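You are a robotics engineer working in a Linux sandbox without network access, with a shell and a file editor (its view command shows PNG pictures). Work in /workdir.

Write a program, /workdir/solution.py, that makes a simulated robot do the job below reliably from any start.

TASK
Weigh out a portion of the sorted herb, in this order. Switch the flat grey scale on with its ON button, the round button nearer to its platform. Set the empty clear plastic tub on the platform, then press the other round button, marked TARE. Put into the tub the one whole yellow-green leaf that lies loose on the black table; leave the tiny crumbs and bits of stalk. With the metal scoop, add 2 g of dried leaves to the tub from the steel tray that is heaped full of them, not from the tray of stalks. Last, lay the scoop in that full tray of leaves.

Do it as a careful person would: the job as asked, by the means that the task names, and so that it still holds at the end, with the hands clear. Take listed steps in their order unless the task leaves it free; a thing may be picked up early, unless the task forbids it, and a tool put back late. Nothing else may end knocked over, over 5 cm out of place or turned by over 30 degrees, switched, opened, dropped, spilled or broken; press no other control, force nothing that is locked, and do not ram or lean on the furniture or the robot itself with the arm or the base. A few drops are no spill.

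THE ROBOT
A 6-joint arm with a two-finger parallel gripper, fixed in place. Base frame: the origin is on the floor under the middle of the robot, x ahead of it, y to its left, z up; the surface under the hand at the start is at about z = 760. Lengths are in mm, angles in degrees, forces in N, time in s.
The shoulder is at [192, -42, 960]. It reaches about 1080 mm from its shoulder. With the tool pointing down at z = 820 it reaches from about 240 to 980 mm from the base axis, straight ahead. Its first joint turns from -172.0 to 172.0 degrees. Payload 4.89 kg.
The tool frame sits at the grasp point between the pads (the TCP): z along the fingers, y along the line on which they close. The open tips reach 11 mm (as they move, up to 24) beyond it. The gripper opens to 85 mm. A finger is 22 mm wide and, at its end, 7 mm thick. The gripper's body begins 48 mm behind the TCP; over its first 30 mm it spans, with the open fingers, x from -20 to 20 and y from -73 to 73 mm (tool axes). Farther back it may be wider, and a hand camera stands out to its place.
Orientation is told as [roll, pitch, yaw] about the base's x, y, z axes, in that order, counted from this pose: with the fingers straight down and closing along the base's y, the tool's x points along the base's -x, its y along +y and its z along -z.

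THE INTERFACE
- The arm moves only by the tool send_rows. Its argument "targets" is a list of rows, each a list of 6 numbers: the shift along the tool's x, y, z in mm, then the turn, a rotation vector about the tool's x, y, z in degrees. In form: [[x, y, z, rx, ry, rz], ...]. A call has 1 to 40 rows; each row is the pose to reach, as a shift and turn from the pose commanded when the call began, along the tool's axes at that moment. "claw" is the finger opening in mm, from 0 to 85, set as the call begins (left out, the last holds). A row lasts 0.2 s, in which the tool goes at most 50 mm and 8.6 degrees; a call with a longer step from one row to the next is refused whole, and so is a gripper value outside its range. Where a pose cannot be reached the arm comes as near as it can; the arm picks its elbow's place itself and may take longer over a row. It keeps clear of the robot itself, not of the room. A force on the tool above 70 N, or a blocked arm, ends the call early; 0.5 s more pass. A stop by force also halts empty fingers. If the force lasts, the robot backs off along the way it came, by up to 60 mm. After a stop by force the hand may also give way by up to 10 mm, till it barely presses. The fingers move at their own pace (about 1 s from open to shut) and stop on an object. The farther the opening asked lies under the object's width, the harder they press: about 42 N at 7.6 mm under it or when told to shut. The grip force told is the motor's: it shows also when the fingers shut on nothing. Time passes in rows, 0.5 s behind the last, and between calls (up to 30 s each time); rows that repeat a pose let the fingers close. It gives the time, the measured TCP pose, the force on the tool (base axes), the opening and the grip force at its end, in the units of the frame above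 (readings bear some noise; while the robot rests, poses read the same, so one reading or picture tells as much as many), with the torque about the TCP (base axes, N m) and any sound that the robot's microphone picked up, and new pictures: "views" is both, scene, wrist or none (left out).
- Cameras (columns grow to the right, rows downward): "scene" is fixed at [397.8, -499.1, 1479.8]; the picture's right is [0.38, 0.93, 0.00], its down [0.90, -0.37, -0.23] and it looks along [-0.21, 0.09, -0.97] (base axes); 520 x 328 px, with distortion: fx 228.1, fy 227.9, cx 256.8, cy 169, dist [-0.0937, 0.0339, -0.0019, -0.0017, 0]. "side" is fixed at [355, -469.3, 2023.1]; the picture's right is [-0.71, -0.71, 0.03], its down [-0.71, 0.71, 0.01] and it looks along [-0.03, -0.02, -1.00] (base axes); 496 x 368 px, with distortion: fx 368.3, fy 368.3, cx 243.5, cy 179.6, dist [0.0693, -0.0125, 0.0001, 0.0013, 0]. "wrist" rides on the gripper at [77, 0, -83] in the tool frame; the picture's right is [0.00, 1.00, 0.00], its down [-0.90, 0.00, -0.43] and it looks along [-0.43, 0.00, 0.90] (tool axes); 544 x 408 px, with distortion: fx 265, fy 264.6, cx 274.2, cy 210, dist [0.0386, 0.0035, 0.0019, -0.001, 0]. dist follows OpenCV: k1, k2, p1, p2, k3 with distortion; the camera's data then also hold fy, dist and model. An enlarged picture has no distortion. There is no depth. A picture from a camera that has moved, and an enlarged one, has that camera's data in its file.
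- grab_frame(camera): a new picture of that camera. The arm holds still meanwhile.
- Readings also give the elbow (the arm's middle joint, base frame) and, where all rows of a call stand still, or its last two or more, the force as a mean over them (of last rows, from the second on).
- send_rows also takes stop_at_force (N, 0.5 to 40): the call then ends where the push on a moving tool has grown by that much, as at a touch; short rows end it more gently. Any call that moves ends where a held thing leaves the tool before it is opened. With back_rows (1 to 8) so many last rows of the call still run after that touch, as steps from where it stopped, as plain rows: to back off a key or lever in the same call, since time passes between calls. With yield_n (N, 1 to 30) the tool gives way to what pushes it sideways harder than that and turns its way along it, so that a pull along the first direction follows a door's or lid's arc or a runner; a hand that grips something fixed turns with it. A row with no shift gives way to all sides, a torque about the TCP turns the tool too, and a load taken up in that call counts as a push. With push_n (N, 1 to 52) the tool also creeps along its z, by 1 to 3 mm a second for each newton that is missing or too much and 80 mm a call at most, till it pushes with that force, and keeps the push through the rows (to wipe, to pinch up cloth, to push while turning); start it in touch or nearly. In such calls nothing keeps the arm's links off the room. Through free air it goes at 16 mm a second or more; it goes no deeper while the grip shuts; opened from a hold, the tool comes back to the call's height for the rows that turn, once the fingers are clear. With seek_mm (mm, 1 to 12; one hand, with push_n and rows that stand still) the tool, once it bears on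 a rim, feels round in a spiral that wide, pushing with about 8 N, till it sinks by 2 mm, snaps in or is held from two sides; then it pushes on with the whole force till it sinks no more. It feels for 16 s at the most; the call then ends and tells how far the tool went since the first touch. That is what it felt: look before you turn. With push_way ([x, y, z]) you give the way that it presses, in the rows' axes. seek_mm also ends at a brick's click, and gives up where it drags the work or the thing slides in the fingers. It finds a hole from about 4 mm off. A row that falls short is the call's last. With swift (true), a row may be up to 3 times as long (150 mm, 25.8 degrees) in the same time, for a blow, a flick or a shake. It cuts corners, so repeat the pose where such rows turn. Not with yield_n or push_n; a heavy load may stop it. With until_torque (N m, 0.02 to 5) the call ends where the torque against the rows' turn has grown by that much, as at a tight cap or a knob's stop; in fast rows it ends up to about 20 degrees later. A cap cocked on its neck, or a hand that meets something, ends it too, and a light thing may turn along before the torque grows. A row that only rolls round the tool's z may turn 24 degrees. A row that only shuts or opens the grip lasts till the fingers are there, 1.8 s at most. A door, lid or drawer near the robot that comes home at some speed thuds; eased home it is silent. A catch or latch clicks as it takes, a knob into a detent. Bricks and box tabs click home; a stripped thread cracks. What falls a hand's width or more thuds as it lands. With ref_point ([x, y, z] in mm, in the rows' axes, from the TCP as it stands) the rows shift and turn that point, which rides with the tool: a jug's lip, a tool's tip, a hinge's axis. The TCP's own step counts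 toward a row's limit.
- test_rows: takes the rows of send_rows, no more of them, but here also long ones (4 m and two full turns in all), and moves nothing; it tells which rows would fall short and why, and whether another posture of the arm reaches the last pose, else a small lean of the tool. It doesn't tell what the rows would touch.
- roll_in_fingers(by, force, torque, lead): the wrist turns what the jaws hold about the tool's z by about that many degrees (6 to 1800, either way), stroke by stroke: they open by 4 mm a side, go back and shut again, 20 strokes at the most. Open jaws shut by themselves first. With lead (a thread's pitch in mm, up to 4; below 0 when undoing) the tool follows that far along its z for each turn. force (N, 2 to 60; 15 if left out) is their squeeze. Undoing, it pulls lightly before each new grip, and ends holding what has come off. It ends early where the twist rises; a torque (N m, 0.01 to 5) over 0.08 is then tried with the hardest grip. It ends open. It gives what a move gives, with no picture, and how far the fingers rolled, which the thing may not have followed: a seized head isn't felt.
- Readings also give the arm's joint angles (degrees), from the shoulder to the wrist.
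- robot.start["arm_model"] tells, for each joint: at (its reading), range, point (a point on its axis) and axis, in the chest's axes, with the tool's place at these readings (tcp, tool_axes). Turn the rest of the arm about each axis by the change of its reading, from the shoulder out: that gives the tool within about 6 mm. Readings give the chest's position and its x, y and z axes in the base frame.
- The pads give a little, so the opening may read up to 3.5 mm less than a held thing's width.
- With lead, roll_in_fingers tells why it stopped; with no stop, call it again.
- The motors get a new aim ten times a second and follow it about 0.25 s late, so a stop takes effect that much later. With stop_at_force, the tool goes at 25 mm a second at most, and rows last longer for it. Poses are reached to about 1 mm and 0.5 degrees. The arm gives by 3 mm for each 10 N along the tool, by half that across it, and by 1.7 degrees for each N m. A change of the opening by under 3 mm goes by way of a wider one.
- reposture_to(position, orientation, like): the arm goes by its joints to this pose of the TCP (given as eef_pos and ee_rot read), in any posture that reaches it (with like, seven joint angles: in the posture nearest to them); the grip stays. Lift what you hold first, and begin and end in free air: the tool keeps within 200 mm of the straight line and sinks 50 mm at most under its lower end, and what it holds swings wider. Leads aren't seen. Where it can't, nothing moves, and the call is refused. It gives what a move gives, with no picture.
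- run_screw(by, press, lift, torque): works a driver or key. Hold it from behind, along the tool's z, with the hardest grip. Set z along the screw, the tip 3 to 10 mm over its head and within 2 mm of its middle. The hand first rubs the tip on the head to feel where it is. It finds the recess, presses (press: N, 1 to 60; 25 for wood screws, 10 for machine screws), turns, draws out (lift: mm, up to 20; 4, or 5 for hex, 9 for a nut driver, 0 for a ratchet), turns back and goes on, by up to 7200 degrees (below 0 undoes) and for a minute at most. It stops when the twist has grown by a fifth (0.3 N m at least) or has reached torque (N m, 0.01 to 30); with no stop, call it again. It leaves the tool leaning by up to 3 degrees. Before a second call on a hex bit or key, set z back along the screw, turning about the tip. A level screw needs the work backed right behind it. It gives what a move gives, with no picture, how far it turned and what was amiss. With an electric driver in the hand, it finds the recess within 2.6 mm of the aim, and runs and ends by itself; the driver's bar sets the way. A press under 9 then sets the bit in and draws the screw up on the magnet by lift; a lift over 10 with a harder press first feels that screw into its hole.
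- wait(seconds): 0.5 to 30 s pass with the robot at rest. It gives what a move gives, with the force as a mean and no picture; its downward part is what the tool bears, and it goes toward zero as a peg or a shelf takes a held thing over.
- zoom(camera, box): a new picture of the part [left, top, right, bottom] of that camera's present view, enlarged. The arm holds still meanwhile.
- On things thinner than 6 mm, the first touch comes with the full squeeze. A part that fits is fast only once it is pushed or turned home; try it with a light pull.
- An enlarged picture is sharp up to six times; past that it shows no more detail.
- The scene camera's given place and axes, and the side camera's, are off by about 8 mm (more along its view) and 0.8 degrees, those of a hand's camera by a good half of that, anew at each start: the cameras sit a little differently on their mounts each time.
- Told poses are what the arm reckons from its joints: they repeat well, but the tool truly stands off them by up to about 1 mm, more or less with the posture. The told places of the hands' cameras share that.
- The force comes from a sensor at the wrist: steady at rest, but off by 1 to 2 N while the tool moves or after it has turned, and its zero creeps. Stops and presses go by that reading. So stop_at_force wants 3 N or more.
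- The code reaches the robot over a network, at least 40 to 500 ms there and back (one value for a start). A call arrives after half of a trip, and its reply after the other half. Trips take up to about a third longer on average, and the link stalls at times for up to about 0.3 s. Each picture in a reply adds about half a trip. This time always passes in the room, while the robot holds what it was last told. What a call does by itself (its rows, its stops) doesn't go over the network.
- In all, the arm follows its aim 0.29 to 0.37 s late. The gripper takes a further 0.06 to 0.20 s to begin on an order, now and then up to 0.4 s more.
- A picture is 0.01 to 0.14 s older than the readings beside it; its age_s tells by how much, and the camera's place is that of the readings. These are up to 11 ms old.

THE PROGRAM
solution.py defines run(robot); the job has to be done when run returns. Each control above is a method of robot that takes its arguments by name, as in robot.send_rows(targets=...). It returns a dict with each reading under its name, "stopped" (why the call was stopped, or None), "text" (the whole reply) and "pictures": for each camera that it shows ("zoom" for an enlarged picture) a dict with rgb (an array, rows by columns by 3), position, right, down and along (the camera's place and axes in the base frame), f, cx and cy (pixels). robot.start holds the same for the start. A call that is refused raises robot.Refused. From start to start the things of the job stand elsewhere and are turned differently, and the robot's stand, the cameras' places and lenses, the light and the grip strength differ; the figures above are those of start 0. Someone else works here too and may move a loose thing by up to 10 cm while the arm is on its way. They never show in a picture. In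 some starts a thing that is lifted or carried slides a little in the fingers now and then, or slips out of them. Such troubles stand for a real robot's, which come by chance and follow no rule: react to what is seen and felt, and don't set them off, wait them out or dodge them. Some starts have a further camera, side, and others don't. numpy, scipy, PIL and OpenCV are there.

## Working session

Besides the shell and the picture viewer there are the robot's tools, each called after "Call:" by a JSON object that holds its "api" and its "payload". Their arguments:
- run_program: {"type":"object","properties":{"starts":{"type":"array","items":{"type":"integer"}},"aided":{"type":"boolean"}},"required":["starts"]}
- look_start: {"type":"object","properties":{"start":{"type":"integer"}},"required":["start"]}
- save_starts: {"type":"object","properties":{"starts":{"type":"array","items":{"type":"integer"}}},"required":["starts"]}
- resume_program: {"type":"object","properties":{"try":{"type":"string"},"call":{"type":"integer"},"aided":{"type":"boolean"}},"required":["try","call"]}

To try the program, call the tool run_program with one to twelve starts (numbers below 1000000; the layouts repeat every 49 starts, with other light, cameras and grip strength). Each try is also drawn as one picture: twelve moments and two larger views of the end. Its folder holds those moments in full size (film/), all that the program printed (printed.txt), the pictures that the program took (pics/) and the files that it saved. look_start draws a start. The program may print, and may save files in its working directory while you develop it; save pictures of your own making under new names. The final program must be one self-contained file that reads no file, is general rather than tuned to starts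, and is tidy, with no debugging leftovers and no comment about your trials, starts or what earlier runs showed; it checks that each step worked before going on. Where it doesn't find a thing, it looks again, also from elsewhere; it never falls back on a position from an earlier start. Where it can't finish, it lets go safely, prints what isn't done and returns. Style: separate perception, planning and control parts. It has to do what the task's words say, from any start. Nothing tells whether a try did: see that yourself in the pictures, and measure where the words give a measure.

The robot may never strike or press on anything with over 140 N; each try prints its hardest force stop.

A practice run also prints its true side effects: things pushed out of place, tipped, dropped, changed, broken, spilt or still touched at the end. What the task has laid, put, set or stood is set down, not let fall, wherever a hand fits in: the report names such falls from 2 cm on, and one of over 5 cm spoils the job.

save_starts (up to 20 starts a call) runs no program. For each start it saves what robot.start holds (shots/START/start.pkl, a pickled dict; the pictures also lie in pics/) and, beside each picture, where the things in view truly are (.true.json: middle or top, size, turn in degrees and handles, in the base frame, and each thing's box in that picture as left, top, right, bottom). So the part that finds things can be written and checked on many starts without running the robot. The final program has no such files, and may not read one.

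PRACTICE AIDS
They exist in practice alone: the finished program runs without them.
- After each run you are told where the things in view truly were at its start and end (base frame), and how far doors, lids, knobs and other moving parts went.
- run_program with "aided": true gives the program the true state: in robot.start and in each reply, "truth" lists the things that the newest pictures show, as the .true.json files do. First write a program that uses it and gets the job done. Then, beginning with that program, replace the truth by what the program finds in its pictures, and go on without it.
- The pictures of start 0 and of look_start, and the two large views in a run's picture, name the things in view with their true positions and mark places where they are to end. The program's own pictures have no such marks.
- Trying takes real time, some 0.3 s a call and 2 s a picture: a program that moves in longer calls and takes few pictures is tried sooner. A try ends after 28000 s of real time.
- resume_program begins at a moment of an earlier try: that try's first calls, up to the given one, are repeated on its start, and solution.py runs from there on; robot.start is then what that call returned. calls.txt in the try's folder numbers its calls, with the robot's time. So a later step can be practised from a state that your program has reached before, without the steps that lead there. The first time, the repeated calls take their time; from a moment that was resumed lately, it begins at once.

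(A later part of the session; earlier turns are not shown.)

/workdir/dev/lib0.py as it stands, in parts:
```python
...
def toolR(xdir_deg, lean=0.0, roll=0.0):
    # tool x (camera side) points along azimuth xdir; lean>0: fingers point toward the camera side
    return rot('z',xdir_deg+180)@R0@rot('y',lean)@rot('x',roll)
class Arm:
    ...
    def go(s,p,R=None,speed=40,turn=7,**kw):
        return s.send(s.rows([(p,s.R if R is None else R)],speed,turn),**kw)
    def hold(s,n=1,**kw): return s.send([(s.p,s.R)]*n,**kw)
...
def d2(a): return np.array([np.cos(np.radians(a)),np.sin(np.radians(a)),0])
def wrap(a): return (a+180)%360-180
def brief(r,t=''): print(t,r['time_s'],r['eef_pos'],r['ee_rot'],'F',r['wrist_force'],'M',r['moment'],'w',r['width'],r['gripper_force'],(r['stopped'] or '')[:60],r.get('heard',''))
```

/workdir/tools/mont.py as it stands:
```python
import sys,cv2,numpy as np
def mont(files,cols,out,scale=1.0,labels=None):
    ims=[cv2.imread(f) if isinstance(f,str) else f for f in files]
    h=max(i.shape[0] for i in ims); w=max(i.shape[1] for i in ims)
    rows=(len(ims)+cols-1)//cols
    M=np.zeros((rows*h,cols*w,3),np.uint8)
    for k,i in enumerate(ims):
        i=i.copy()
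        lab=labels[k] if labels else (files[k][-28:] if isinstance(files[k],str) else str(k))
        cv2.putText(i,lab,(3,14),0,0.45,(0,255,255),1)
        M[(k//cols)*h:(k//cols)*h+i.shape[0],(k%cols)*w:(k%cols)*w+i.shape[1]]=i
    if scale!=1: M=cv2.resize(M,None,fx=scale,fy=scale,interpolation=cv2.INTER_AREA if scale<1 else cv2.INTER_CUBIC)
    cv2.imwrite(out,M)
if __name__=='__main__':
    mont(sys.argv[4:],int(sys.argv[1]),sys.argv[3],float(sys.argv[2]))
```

View /workdir/view/a.png

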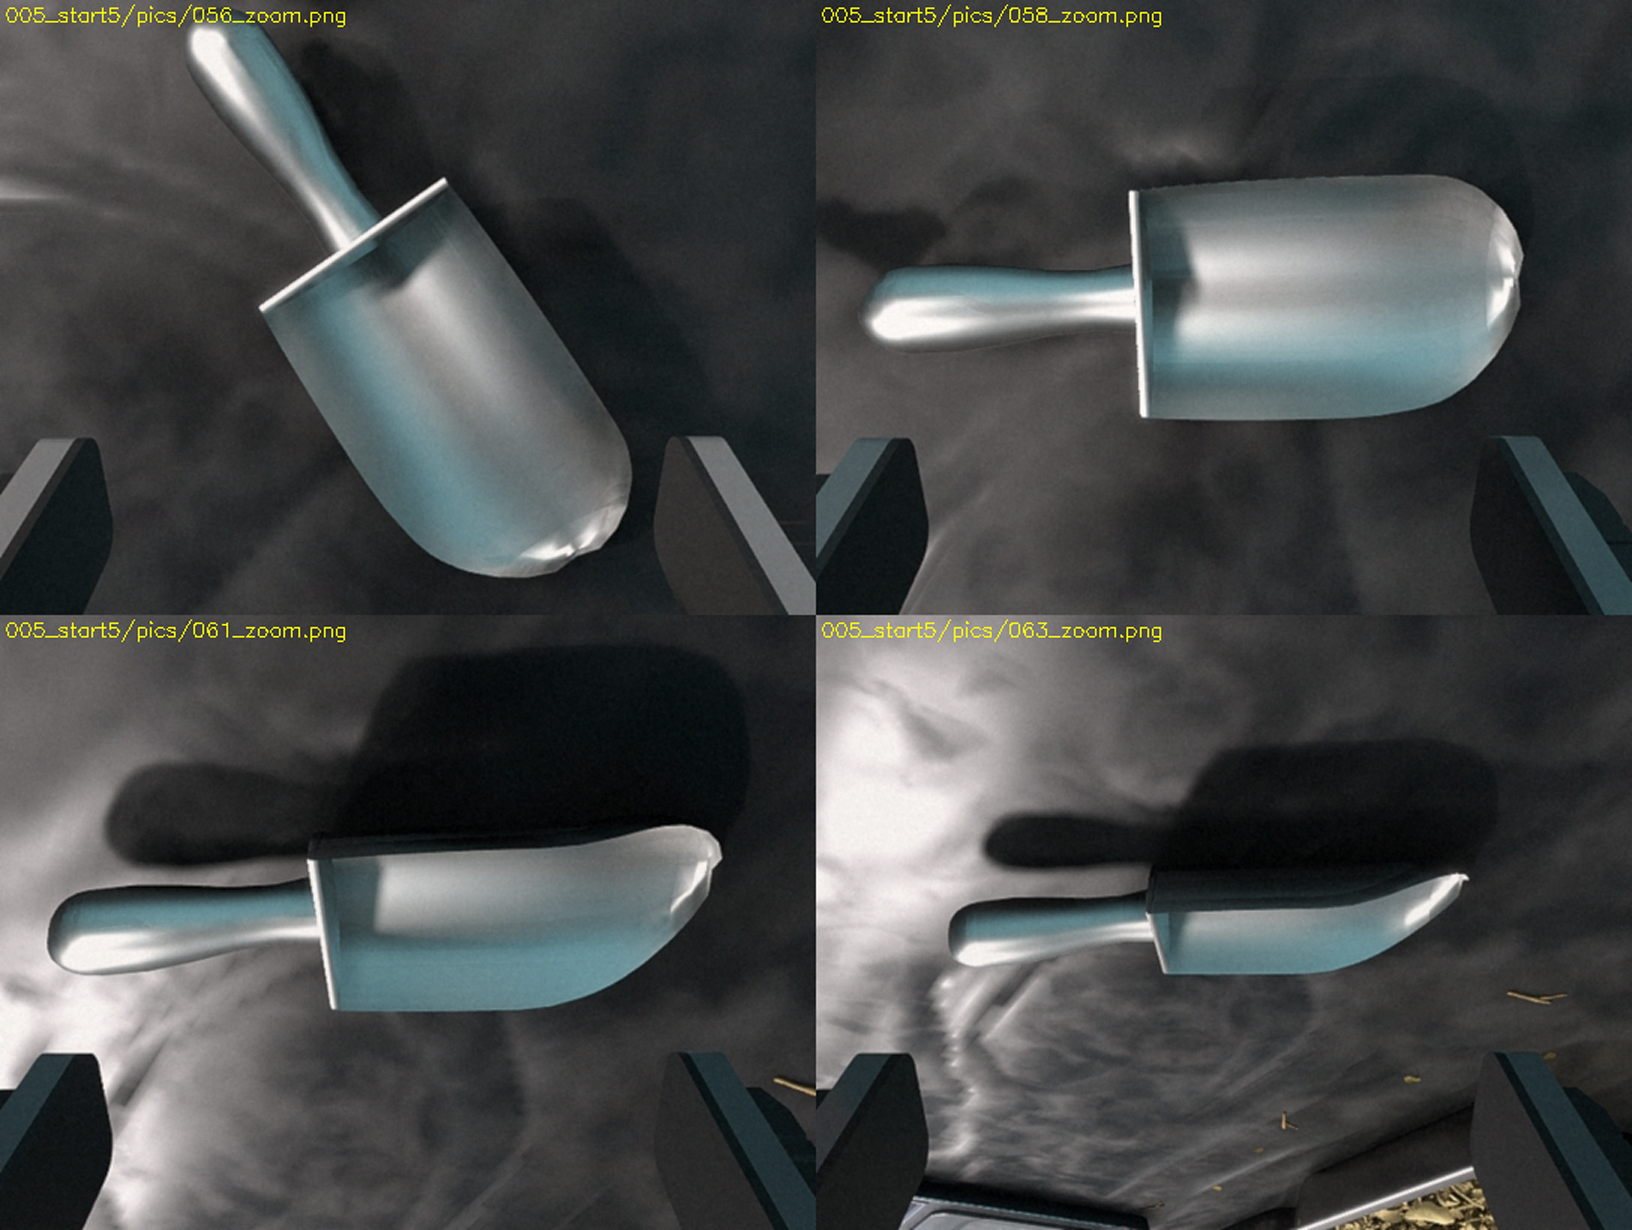

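```bash
cd /workdir; cat > tools/tri.py <<'E'
import json,numpy as np
def ray(c,uv):
    d=np.array(c['along'])+np.array(c['right'])*(uv[0]-c['cx'])/c['f']+np.array(c['down'])*(uv[1]-c['cy'])/c['f']
    return np.array(c['position']),d/np.linalg.norm(d)
def tri(rs):
    A=sum(np.eye(3)-np.outer(d,d) for o,d in rs); b=sum((np.eye(3)-np.outer(d,d))@o for o,d in rs)
    x=np.linalg.solve(A,b); return x,[round(float(np.linalg.norm(np.cross(x-o,d))),1) for o,d in rs]
if __name__=='__main__':
    C=[json.load(open(f'runs/005_start5/pics/0{k}_zoom.json')) for k in (56,58,61,63)]
    P=dict(A=[(444,180),(317,192),(311,244),(333,297)],B=[(261,308),(328,416),(334,393),(349,357)],tip=[(588,552),(704,268),(720,237),(651,262)],end=[(203,22),(46,316),(48,325),(132,320)],neck=[(360,235),(319,296),(316,293),(333,298)])
    a=np.radians(34); Rm=np.array([[np.cos(a),np.sin(a),0],[-np.sin(a),np.cos(a),0],[0,0,1]])
    for k,v in P.items():
        x,e=tri([ray(c,np.array(u)/1.5) for c,u in list(zip(C,v))[1:]]); print(k,x.round(1),(Rm@(x-[482,206,760])).round(1),e)
E
python3 tools/tri.py
cat > dev/e5.py <<'E'
def run(robot):
    a=Arm(robot); T=a.truth
    c=np.array([482,206,780.]); dr=34
    a.go(c+[0,0,170],toolR(dr+90),claw=45)
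    a.go(c+[-40,-30,100],toolR(dr,0))
    for lean,s in ((0,30),(0,35),(0,42),(0,50),(0,60),(0,70),(0,80),(0,88)):
        sc=T['tea scoop']; dr=wrap(sc['yaw']+180); c=np.array(sc['centre']); c[2]=780
        h=c-d2(dr)*s
        R=toolR(dr,lean); z=R[:,2]
        a.go(h-z*50,R,claw=45)
        r=a.go(h-z*8,speed=10,stop_at_force=5)
        w=[]
        for cl in (26,22,18,0):
            r=a.hold(3,claw=cl); w.append((r['width'],r['gripper_force']))
        r=a.hold(1,views='wrist')
        print(lean,s,w,T['tea scoop']['centre'],T['tea scoop']['yaw'],T['tea scoop']['tilt'],T['tea scoop']['size'],T['tea scoop']['foot_top_z'])
        a.hold(3,claw=45); a.go(h-z*50,views='wrist')
E
cat dev/lib0.py dev/e5.py > solution.py
```

```text
A [452.  217.2 792.5] [-18.6  26.   32.5] [0.3, 0.3, 0.5]
B [481.1 173.  780.9] [-19.2 -26.8  20.9] [0.4, 0.4, 0.8]
tip [543.8 256.2 767. ] [79.3  7.1  7. ] [0.8, 1.6, 1.0]
end [410.2 157.1 781.7] [-86.8  -0.4  21.7] [0.6, 0.6, 0.8]
neck [462.9 196.1 776.4] [-21.4   2.4  16.4] [0.9, 0.3, 1.2]
```

Call:
{"api": "resume_program", "payload": {"try": "runs/005_start5", "call": 47, "aided": true}}

```text
start 5: the program ran to its end; ended at 214 s after 74 calls; force stops 0; side effects: none; picture: runs/007_start5/film.png
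truly, at the start (base frame, mm): scale power button middle [483.0, -265.0, 777.0], slid to -0.0 (shut 0.0, open 2.0); weighing tub middle [392.0, -594.0, 782.0], turned -11.0 degrees; scale platform top [581.0, -250.0, 781.0], turned -90.0 degrees; scale tare button middle [462.0, -265.0, 777.0], slid to -0.0 (shut 0.0, open 2.0); stemmed leaf middle [491.0, -1.0, 763.0], turned 90.0 degrees; tea scoop middle [482.0, 206.0, 777.0], turned -146.0 degrees; herb tray middle [841.0, 44.0, 782.0], turned -90.0 degrees; herb tray top [841.0, 44.0, 763.0], turned -90.0 degrees; kitchen scale middle [550.0, -250.0, 770.0], turned -90.0 degrees
truly, at the end (base frame, mm): weighing tub middle [585.0, -251.0, 803.0], turned 0.0 degrees; scale platform top [581.0, -250.0, 781.0], turned -90.0 degrees; stemmed leaf middle [582.0, -248.0, 787.0], turned -179.0 degrees; tea scoop middle [493.0, 211.0, 777.0], turned -146.0 degrees; herb tray middle [841.0, 44.0, 782.0], turned -90.0 degrees; herb tray top [841.0, 44.0, 763.0], turned -90.0 degrees; stalk end middle [640.0, 214.0, 761.0], turned 10.0 degrees; leaf crumb middle [658.0, 120.0, 761.0], turned 10.0 degrees; stalk end middle [639.0, 41.0, 761.0], turned -55.0 degrees; leaf crumb middle [695.0, 175.0, 761.0], turned -70.0 degrees; stalk end middle [652.0, -152.0, 761.0], turned 60.0 degrees; leaf jar middle [788.0, 291.0, 886.0], turned -78.0 degrees; kitchen scale middle [550.0, -250.0, 770.0], turned -90.0 degrees
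truly, parts that move: scale power button slides from 0 (shut) to 2 (open) mm: -0 at the start, -0 to -0 on the way, -0 at the end; scale tare button slides from 0 (shut) to 2 (open) mm: -0 at the start, -0 to -0 on the way, -0 at the end
0 30 [(26.4, 0.1), (21.9, 0.1), (18.3, 0.4), (18.3, 35.0)] [483.0, 204.0, 777.0] -147.0 4 [169.0, 59.0, 35.0] [757.0, 797.0]
0 35 [(26.1, 0.1), (21.9, 0.0), (19.2, 3.2), (19.2, 34.8)] [484.0, 204.0, 777.0] -147.0 3 [169.0, 59.0, 35.0] [757.0, 797.0]
0 42 [(25.5, 0.0), (21.6, 0.0), (20.7, 10.9), (20.7, 40.2)] [483.0, 204.0, 777.0] -146.0 2 [169.0, 59.0, 35.0] [759.0, 796.0]
0 50 [(26.1, 0.1), (22.5, 0.7), (22.5, 16.4), (22.5, 40.3)] [484.0, 204.0, 777.0] -146.0 4 [169.0, 59.0, 35.0] [757.0, 797.0]
0 60 [(26.1, 0.1), (22.8, 2.8), (22.5, 17.7), (22.5, 40.7)] [484.0, 204.0, 777.0] -146.0 4 [169.0, 59.0, 35.0] [757.0, 797.0]
0 70 [(26.4, 0.0), (22.8, 0.8), (22.8, 18.3), (22.8, 40.5)] [484.0, 204.0, 777.0] -146.0 3 [169.0, 59.0, 35.0] [757.0, 797.0]
0 80 [(26.4, 0.1), (22.5, 0.2), (22.5, 18.9), (22.5, 40.1)] [484.0, 204.0, 777.0] -146.0 3 [169.0, 59.0, 35.0] [758.0, 796.0]
STOPPED stopped in row 1: the held thing left the tool; the commanded pose is now the measured one [409.9, 155.6, 788.0] [-0.1, -0.2, 0.4]
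0 88 [(26.1, 0.2), (21.9, 0.0), (20.1, 5.6), (0.0, 30.2)] [493.0, 211.0, 777.0] -146.0 0 [169.0, 59.0, 35.0] [760.0, 795.0]
```

```bash
cd /workdir; ls runs/006_start5/film; python3 -c "
import cv2; i=cv2.imread('runs/006_start5/film.png'); print(i.shape)"
```

```text
00_79s.png
01_85s.png
02_90s.png
03_98s.png
04_104s.png
05_110s.png
06_110s.png
07_117s.png
08_125s.png
09_132s.png
10_140s.png
11_142s.png
(1000, 1280, 3)
```

View /workdir/runs/006_start5/film.png

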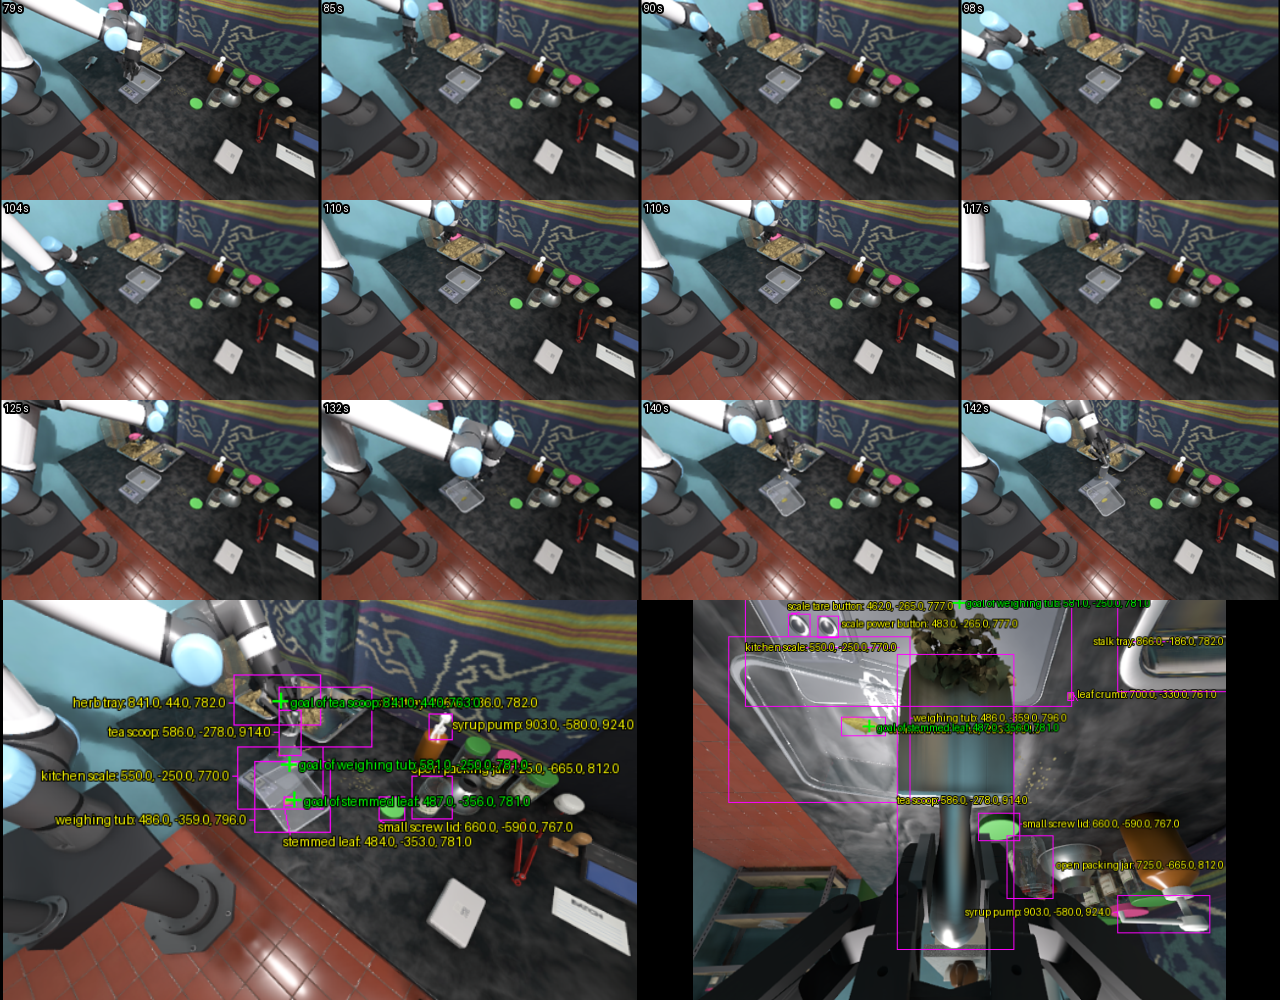

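```bash
cd /workdir; cat > dev/e6.py <<'E'
def run(robot):
    a=Arm(robot); T=a.truth
    c=np.array([482,206,760.]); dr=34; L=12
    a.go(c+[0,0,190],toolR(dr+90),claw=36)
    R=toolR(dr,L)
    h=c-d2(dr)*44+[0,0,27.5]
    a.go(h+[0,0,80],R)
    brief(a.go(h,speed=10,stop_at_force=5))
    a.hold(2,claw=24)
    brief(a.go(h+d2(dr)*9,speed=2,views='wrist')); print(T['tea scoop'])
    brief(a.hold(4,claw=0,views='wrist')); print(T['tea scoop'])
    brief(a.go(a.p+[0,0,120],speed=15,views='wrist')); print(T['tea scoop'])
    a.go([700,0,930],toolR(90,L),views='wrist'); print(T['tea scoop'])
    a.go([700,0,950],toolR(90,L-30),views='wrist'); print(T['tea scoop'])
    a.go([700,0,930],toolR(90,L),views='wrist'); print(T['tea scoop'])
    brief(a.last)
E
cat dev/lib0.py dev/e6.py > solution.py
```

```text
(no output)
```

Call:
{"api": "resume_program", "payload": {"try": "runs/005_start5", "call": 47, "aided": true}}

```text
start 5: the program ran to its end; ended at 116 s after 10 calls; force stops 0; side effects: none; picture: runs/008_start5/film.png
truly, at the start (base frame, mm): scale power button middle [483.0, -265.0, 777.0], slid to -0.0 (shut 0.0, open 2.0); weighing tub middle [392.0, -594.0, 782.0], turned -11.0 degrees; scale platform top [581.0, -250.0, 781.0], turned -90.0 degrees; scale tare button middle [462.0, -265.0, 777.0], slid to -0.0 (shut 0.0, open 2.0); stemmed leaf middle [491.0, -1.0, 763.0], turned 90.0 degrees; tea scoop middle [482.0, 206.0, 777.0], turned -146.0 degrees; herb tray middle [841.0, 44.0, 782.0], turned -90.0 degrees; herb tray top [841.0, 44.0, 763.0], turned -90.0 degrees; kitchen scale middle [550.0, -250.0, 770.0], turned -90.0 degrees
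truly, at the end (base frame, mm): weighing tub middle [585.0, -251.0, 803.0], turned 0.0 degrees; scale platform top [581.0, -250.0, 781.0], turned -90.0 degrees; stemmed leaf middle [582.0, -248.0, 787.0], turned -179.0 degrees; tea scoop middle [520.0, 130.0, 777.0], turned -121.0 degrees; herb tray middle [841.0, 44.0, 782.0], turned -90.0 degrees; herb tray top [841.0, 44.0, 763.0], turned -90.0 degrees; leaf crumb middle [652.0, -10.0, 761.0], turned 70.0 degrees; stalk end middle [639.0, 41.0, 761.0], turned -55.0 degrees; leaf crumb middle [658.0, 120.0, 761.0], turned 10.0 degrees; stalk end middle [652.0, -152.0, 761.0], turned 60.0 degrees; leaf crumb middle [695.0, 175.0, 761.0], turned -70.0 degrees; stalk end middle [640.0, 214.0, 761.0], turned 10.0 degrees; stalk tray middle [866.0, -186.0, 782.0], turned -90.0 degrees; leaf jar middle [788.0, 291.0, 886.0], turned -78.0 degrees; kitchen scale middle [550.0, -250.0, 770.0], turned -90.0 degrees; screw lid middle [969.0, 226.0, 772.0], turned -60.0 degrees
truly, parts that move: scale power button slides from 0 (shut) to 2 (open) mm: -0 at the start, -0 to -0 on the way, -0 at the end; scale tare button slides from 0 (shut) to 2 (open) mm: -0 at the start, -0 to -0 on the way, -0 at the end
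6.7] [-0.1, 12.1, -145.9] F [-0.6, 0.4, 0.0] M [-0.07, -0.09, -0.05] w 24.0 0.0  
{'name': 'tea scoop', 'centre': [482.0, 206.0, 777.0], 'size': [169.0, 59.0, 35.0], 'yaw': -146.0, 'tilt': 0, 'foot_top_z': [760.0, 795.0], 'handles': [[439.0, 179.0, 780.0]]}
 107.3 [453.3, 186.2, 786.8] [-0.1, 12.2, -145.8] F [-0.9, 0.3, 0.3] M [0.01, -0.09, -0.01] w 18.9 42.2  
{'name': 'tea scoop', 'centre': [483.0, 204.0, 777.0], 'size': [169.0, 59.0, 35.0], 'yaw': -146.0, 'tilt': 5, 'foot_top_z': [756.0, 798.0], 'handles': [[440.0, 177.0, 779.0]]}
 109.8 [453.0, 185.8, 907.8] [-0.1, 12.1, -145.9] F [-0.6, 0.3, -1.4] M [-0.08, -0.03, -0.05] w 18.9 41.6  
{'name': 'tea scoop', 'centre': [483.0, 204.0, 898.0], 'size': [169.0, 59.0, 35.0], 'yaw': -147.0, 'tilt': 5, 'foot_top_z': [877.0, 918.0], 'handles': [[440.0, 177.0, 900.0]]}
STOPPED stopped in row 8: the held thing left the tool; the commanded pose is now the measured one [633.8, 49.7, 923.1] [1.6, -1.8, -1.7]
{'name': 'tea scoop', 'centre': [520.0, 130.0, 777.0], 'size': [169.0, 59.0, 35.0], 'yaw': -121.0, 'tilt': 0, 'foot_top_z': [760.0, 795.0], 'handles': [[493.0, 87.0, 780.0]]}
OFF 4.006245124801986 0.4890615301879568 time_s: 114.0
eef_pos: [697.2, 2.5, 951.4]
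ee_rot: [0.1, -17.9, -90.5]
wrist_force: [0.1, -1.8, -1.3]
moment: [0.15, 0.05, -0.01]
width: 0.0
gripper_force: 31.2
joint angles: [-5.2, 24.2, 0.0, 91.3, 117.1, 107.8, 85.0]
elbow: [234.0, -9.0, 1347.9]
joints allow a turn about the tool's z of: [90.0, -260.0]
chest position: [-0.0, -0.1, 960.0]
chest axes: [[1.0, 0.0, -0.0001], [0.0, 1.0, 0.0], [0.0001, 0.0, 1.0]]
{'name': 'tea scoop', 'centre': [520.0, 130.0, 777.0], 'size': [169.0, 59.0, 35.0], 'yaw': -121.0, 'tilt': 0, 'foot_top_z': [760.0, 795.0], 'handles': [[493.0, 87.0, 780.0]]}
OFF 3.7815340802377917 0.4435100186334937 time_s: 115.9
eef_pos: [697.0, 1.9, 931.3]
ee_rot: [0.1, 12.1, -90.4]
wrist_force: [-0.6, 0.0, -0.7]
moment: [0.01, -0.06, -0.03]
width: 0.0
gripper_force: 31.5
joint angles: [-16.5, 24.0, 0.0, 92.4, 113.1, 78.3, 73.5]
elbow: [227.8, -41.9, 1348.1]
joints allow a turn about the tool's z of: [100.0, -240.0]
chest position: [-0.1, -0.1, 960.0]
chest axes: [[1.0, -0.0001, 0.0], [0.0001, 1.0, 0.0], [0.0, 0.0, 1.0]]
{'name': 'tea scoop', 'centre': [520.0, 130.0, 777.0], 'size': [169.0, 59.0, 35.0], 'yaw': -121.0, 'tilt': 0, 'foot_top_z': [760.0, 795.0], 'handles': [[493.0, 87.0, 780.0]]}
 115.9 [697.0, 1.9, 931.3] [0.1, 12.1, -90.4] F [-0.6, 0.0, -0.7] M [0.01, -0.06, -0.03] w 0.0 31.5
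```

```bash
cd /workdir; tail -11 runs/008_start5/calls.txt | tr '\n' ';'; cat > dev/e7.py <<'E'
def run(robot):
    a=Arm(robot); T=a.truth; L=12
    p0=a.p.copy()
    for k in range(1,13):
        r=a.go(p0+(np.array([700,0,930])-p0)*k/12,toolR(34+56*k/12,L),speed=10,turn=2,views='wrist'); s=T['tea scoop']; brief(r); print('   ',s['centre'],s['yaw'],s['tilt'],s['handles'])
E
cat dev/lib0.py dev/e7.py > solution.py
```

```text
47 92.5 s zoom;48 94.3 s send_rows;49 97.8 s send_rows;50 101.8 s send_rows;51 103.4 s send_rows;52 105.2 s send_rows;53 107.3 s send_rows;54 109.8 s send_rows;55 112.0 s send_rows;56 114.0 s send_rows;57 115.9 s send_rows;
```

Call:
{"api": "resume_program", "payload": {"try": "runs/008_start5", "call": 54, "aided": true}}

```text
start 5: the program ran to its end; ended at 128 s after 12 calls; force stops 0; side effects: scoop is still touched; picture: runs/009_start5/film.png
truly, at the start (base frame, mm): scale power button middle [483.0, -265.0, 777.0], slid to -0.0 (shut 0.0, open 2.0); weighing tub middle [392.0, -594.0, 782.0], turned -11.0 degrees; scale platform top [581.0, -250.0, 781.0], turned -90.0 degrees; scale tare button middle [462.0, -265.0, 777.0], slid to -0.0 (shut 0.0, open 2.0); stemmed leaf middle [491.0, -1.0, 763.0], turned 90.0 degrees; tea scoop middle [482.0, 206.0, 777.0], turned -146.0 degrees; herb tray middle [841.0, 44.0, 782.0], turned -90.0 degrees; herb tray top [841.0, 44.0, 763.0], turned -90.0 degrees; kitchen scale middle [550.0, -250.0, 770.0], turned -90.0 degrees
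truly, at the end (base frame, mm): weighing tub middle [585.0, -251.0, 803.0], turned 0.0 degrees; scale platform top [581.0, -250.0, 781.0], turned -90.0 degrees; stemmed leaf middle [582.0, -248.0, 787.0], turned -179.0 degrees; tea scoop middle [703.0, 33.0, 919.0], turned -92.0 degrees; herb tray middle [841.0, 44.0, 782.0], turned -90.0 degrees; herb tray top [841.0, 44.0, 763.0], turned -90.0 degrees; stalk tray middle [866.0, -186.0, 782.0], turned -90.0 degrees; leaf jar middle [788.0, 291.0, 886.0], turned -78.0 degrees; kitchen scale middle [550.0, -250.0, 770.0], turned -90.0 degrees; screw lid middle [969.0, 226.0, 772.0], turned -60.0 degrees
truly, parts that move: scale power button slides from 0 (shut) to 2 (open) mm: -0 at the start, -0 to -0 on the way, -0 at the end; scale tare button slides from 0 (shut) to 2 (open) mm: -0 at the start, -0 to -0 on the way, -0 at the end
 111.3 [473.7, 170.0, 909.5] [0.4, 11.8, -141.5] F [-0.4, -0.2, -1.3] M [-0.01, -0.01, -0.02] w 18.9 41.8  
    [502.0, 190.0, 899.0] -142.0 4 [[461.0, 160.0, 901.0]]
 112.8 [494.1, 154.9, 911.3] [0.0, 12.1, -136.9] F [-0.7, 0.4, -1.1] M [-0.1, -0.04, -0.05] w 18.9 41.6  
    [521.0, 177.0, 901.0] -138.0 5 [[483.0, 144.0, 903.0]]
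 114.3 [514.9, 139.3, 913.2] [0.0, 11.9, -132.2] F [-1.0, 0.1, -1.9] M [-0.06, -0.1, -0.04] w 18.9 42.4  
    [540.0, 164.0, 903.0] -133.0 5 [[504.0, 128.0, 905.0]]
 115.8 [536.0, 123.6, 914.3] [0.0, 11.8, -127.7] F [-0.4, 0.1, -1.4] M [-0.07, -0.03, -0.04] w 18.9 41.5  
    [559.0, 150.0, 904.0] -129.0 4 [[526.0, 111.0, 907.0]]
 117.3 [556.5, 108.7, 916.6] [0.0, 11.7, -122.8] F [-0.5, -0.2, -1.1] M [-0.03, -0.06, -0.03] w 18.9 41.8  
    [577.0, 137.0, 907.0] -124.0 4 [[548.0, 95.0, 909.0]]
 118.8 [576.9, 92.9, 918.5] [0.1, 11.9, -118.1] F [-0.4, -0.4, -1.1] M [-0.02, -0.05, -0.03] w 18.9 42.0  
    [595.0, 123.0, 908.0] -119.0 4 [[570.0, 79.0, 911.0]]
 120.3 [597.3, 76.7, 920.8] [0.1, 11.6, -113.4] F [-0.7, 0.3, -1.4] M [-0.08, -0.07, -0.03] w 18.9 41.3  
    [613.0, 108.0, 911.0] -114.0 4 [[591.0, 62.0, 913.0]]
 121.8 [618.1, 61.7, 922.3] [-0.1, 11.9, -109.0] F [-0.5, 0.3, -1.2] M [-0.12, -0.05, -0.02] w 18.9 41.8  
    [631.0, 94.0, 912.0] -110.0 5 [[613.0, 47.0, 915.0]]
 123.3 [638.8, 45.8, 924.6] [0.1, 12.1, -104.1] F [-0.5, -0.1, -2.4] M [0.0, -0.06, -0.03] w 18.9 42.2  
    [649.0, 79.0, 915.0] -105.0 4 [[635.0, 31.0, 917.0]]
 124.8 [658.9, 30.8, 926.1] [0.1, 11.8, -99.2] F [-0.6, 0.3, -2.0] M [-0.09, -0.07, -0.02] w 18.9 41.7  
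    [667.0, 65.0, 916.0] -100.0 4 [[656.0, 16.0, 918.0]]
 126.3 [679.4, 14.9, 927.7] [0.1, 11.7, -95.1] F [-0.3, -0.3, -1.3] M [-0.01, -0.02, -0.02] w 18.3 41.5  
    [685.0, 49.0, 916.0] -97.0 7 [[678.0, -1.0, 920.0]]
 127.8 [700.4, -0.7, 930.0] [-0.2, 11.8, -90.2] F [-0.4, 0.3, -2.1] M [-0.08, -0.02, -0.02] w 18.3 41.9  
    [703.0, 33.0, 919.0] -92.0 7 [[701.0, -17.0, 922.0]]
```

```bash
cd /workdir; tail -1 runs/009_start5/calls.txt; cat > dev/e8.py <<'E'
def run(robot):
    a=Arm(robot); T=a.truth; L=12
    a.p=np.array([700,0,930.]); a.R=toolR(90,L)
    tip=a.R.T@np.array([0,117,-24.])
    def P(t,pitch,dr=90,roll=0):
        R=toolR(dr,L-pitch); 
        return np.array(t,float)-R@tip,R
    def go(t,pitch,dr=90,**kw):
        p,R=P(t,pitch,dr); r=a.go(p,R,**kw); brief(r,f'{t} {pitch}'); 
        s=T['tea scoop']; print('    ',s['centre'],s['yaw'],s['tilt'],s['foot_top_z']); return r
    go([800,30,860],30,speed=20,turn=4)
    go([800,30,810],30,speed=20)
    go([800,40,785],30,speed=3,stop_at_force=8,views='wrist')
    go([800,50,772],30,speed=3,stop_at_force=8,views='wrist')
    go([800,85,772],30,speed=5,stop_at_force=8,views='wrist')
    go([800,95,810],0,speed=5,turn=3,views='wrist')
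    go([800,95,870],-20,speed=10,turn=3,views='wrist')
    go([800,95,900],-40,speed=10,turn=3,views='wrist')
    go([800,95,890],-10,speed=10,turn=3,views='wrist')
    robot.zoom(camera='wrist',box=[140,0,410,202])
    go([583,-240,890],-10,speed=15,views='wrist')
    for pt in (20,35,45,55,65,75):
        go([583,-240,835],pt,speed=10,turn=3,views='wrist')
    go([583,-240,890],0,speed=10,turn=5,views='wrist')
    go([583,-150,950],0,speed=10,turn=5,views='wrist')
    robot.zoom(camera='scene',box=[180,110,270,180])
E
cat dev/lib0.py dev/e8.py > solution.py
```

```text
66 127.8 s send_rows
```

Call:
{"api": "resume_program", "payload": {"try": "runs/009_start5", "call": 66, "aided": true}}

```text
start 5: the program ran to its end; ended at 175 s after 20 calls; force stops 0; side effects: scoop is still touched; picture: runs/010_start5/film.png
truly, at the start (base frame, mm): scale power button middle [483.0, -265.0, 777.0], slid to -0.0 (shut 0.0, open 2.0); weighing tub middle [392.0, -594.0, 782.0], turned -11.0 degrees; scale platform top [581.0, -250.0, 781.0], turned -90.0 degrees; scale tare button middle [462.0, -265.0, 777.0], slid to -0.0 (shut 0.0, open 2.0); stemmed leaf middle [491.0, -1.0, 763.0], turned 90.0 degrees; tea scoop middle [482.0, 206.0, 777.0], turned -146.0 degrees; herb tray middle [841.0, 44.0, 782.0], turned -90.0 degrees; herb tray top [841.0, 44.0, 763.0], turned -90.0 degrees; kitchen scale middle [550.0, -250.0, 770.0], turned -90.0 degrees
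truly, at the end (base frame, mm): scale power button middle [483.0, -265.0, 777.0], slid to -0.0 (shut 0.0, open 2.0); weighing tub middle [585.0, -251.0, 803.0], turned 0.0 degrees; scale platform top [581.0, -250.0, 781.0], turned -90.0 degrees; scale tare button middle [462.0, -265.0, 777.0], slid to -0.0 (shut 0.0, open 2.0); stemmed leaf middle [582.0, -248.0, 787.0], turned -179.0 degrees; tea scoop middle [585.0, -234.0, 962.0], turned -92.0 degrees; herb tray middle [841.0, 44.0, 782.0], turned -90.0 degrees; herb tray top [841.0, 44.0, 763.0], turned -90.0 degrees; kitchen scale middle [550.0, -250.0, 770.0], turned -90.0 degrees; leaf crumb middle [700.0, -330.0, 761.0], turned -80.0 degrees; stalk end middle [652.0, -152.0, 761.0], turned 60.0 degrees; leaf crumb middle [672.0, -90.0, 761.0], turned -40.0 degrees; stalk tray middle [866.0, -186.0, 782.0], turned -90.0 degrees; small screw lid middle [660.0, -590.0, 767.0], turned -90.0 degrees
truly, parts that move: scale power button slides from 0 (shut) to 2 (open) mm: -0 at the start, -0 to -0 on the way, -0 at the end; scale tare button slides from 0 (shut) to 2 (open) mm: -0 at the start, -0 to -0 on the way, -0 at the end; syrup pump slides from 0 (shut) to 13 (open) mm: -0 at the start, -0 to -0 on the way, -0 at the end
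    [802.0, -16.0, 824.0] -92.0 32 [763.0, 886.0]
[800, 85, 772] 30 138.7 [800.0, -4.8, 850.6] [0.0, -18.3, -89.8] F [0.1, -0.3, -1.1] M [-0.04, 0.0, -0.01] w 18.3 42.1  
     [803.0, 19.0, 824.0] -92.0 32 [762.0, 885.0]
[800, 95, 810] 0 141.6 [800.2, -22.3, 834.2] [0.2, 12.0, -90.0] F [0.1, 1.7, -1.3] M [-0.26, 0.01, -0.01] w 18.3 42.1  
     [803.0, 11.0, 823.0] -92.0 8 [800.0, 845.0]
[800, 95, 870] -20 143.9 [800.4, -24.2, 852.9] [-0.2, 31.9, -90.1] F [0.5, 2.8, -1.6] M [-0.34, 0.04, 0.0] w 18.3 42.0  
     [803.0, 12.0, 854.0] -92.0 21 [806.0, 902.0]
[800, 95, 900] -40 146.2 [800.7, -11.8, 843.1] [-0.2, 51.9, -90.1] F [-0.1, 3.6, -1.8] M [-0.27, -0.04, 0.0] w 18.3 41.9  
     [803.0, 22.0, 856.0] -93.0 40 [786.0, 926.0]
[800, 95, 890] -10 149.2 [800.2, -25.3, 893.5] [0.0, 21.8, -90.2] F [-0.2, 2.6, -1.8] M [-0.35, -0.04, -0.05] w 18.3 41.5  
     [803.0, 10.0, 888.0] -92.0 12 [854.0, 922.0]
[583, -240, 890] -10 155.9 [582.9, -360.1, 893.9] [0.0, 21.9, -90.2] F [0.2, 3.1, -2.0] M [-0.4, 0.04, -0.03] w 18.3 42.0  
     [586.0, -325.0, 888.0] -92.0 15 [852.0, 923.0]
[583, -240, 835] 20 158.8 [583.3, -342.1, 899.2] [0.0, -8.3, -90.2] F [0.4, 0.7, -1.9] M [-0.15, 0.07, -0.01] w 18.3 41.8  
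     [586.0, -315.0, 876.0] -93.0 24 [824.0, 928.0]
[583, -240, 835] 35 160.7 [582.8, -321.7, 923.0] [0.0, -23.1, -90.2] F [0.6, -0.5, -1.3] M [0.04, 0.07, -0.04] w 18.3 42.2  
     [586.0, -301.0, 894.0] -93.0 37 [826.0, 962.0]
[583, -240, 835] 45 162.4 [582.2, -305.6, 935.7] [-0.1, -33.4, -90.0] F [0.8, 0.2, -1.9] M [-0.09, 0.1, -0.08] w 18.3 41.4  
     [585.0, -290.0, 903.0] -93.0 47 [827.0, 980.0]
[583, -240, 835] 55 164.2 [582.7, -287.5, 945.0] [0.2, -43.1, -90.2] F [1.0, -0.4, -1.8] M [-0.03, 0.12, -0.12] w 18.3 41.0  
     [586.0, -278.0, 911.0] -94.0 57 [829.0, 993.0]
[583, -240, 835] 65 165.9 [582.8, -267.5, 951.4] [0.2, -53.2, -90.2] F [1.1, -1.0, -1.5] M [0.04, 0.12, -0.11] w 18.3 42.2  
     [586.0, -264.0, 916.0] -96.0 66 [830.0, 1002.0]
[583, -240, 835] 75 167.6 [582.3, -246.6, 955.1] [0.3, -63.2, -90.4] F [1.2, -2.0, -1.4] M [0.12, 0.1, -0.11] w 18.3 41.5  
     [585.0, -250.0, 919.0] -100.0 76 [833.0, 1006.0]
[583, -240, 890] 0 171.5 [582.6, -357.0, 914.9] [0.1, 11.6, -90.1] F [0.0, 2.0, -1.6] M [-0.31, 0.0, -0.01] w 18.3 41.4  
     [586.0, -323.0, 902.0] -92.0 12 [877.0, 928.0]
[583, -150, 950] 0 174.6 [582.7, -267.1, 974.2] [-0.3, 11.8, -90.2] F [-0.1, 2.1, -1.9] M [-0.29, -0.03, -0.01] w 18.3 42.4  
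     [585.0, -234.0, 962.0] -92.0 12 [937.0, 987.0]
```

```bash
cd /workdir; python3 tools/mont.py 5 0.6 view/a.png $(ls runs/010_start5/pics/*.png | tail -18)
```

```text
(no output)
```

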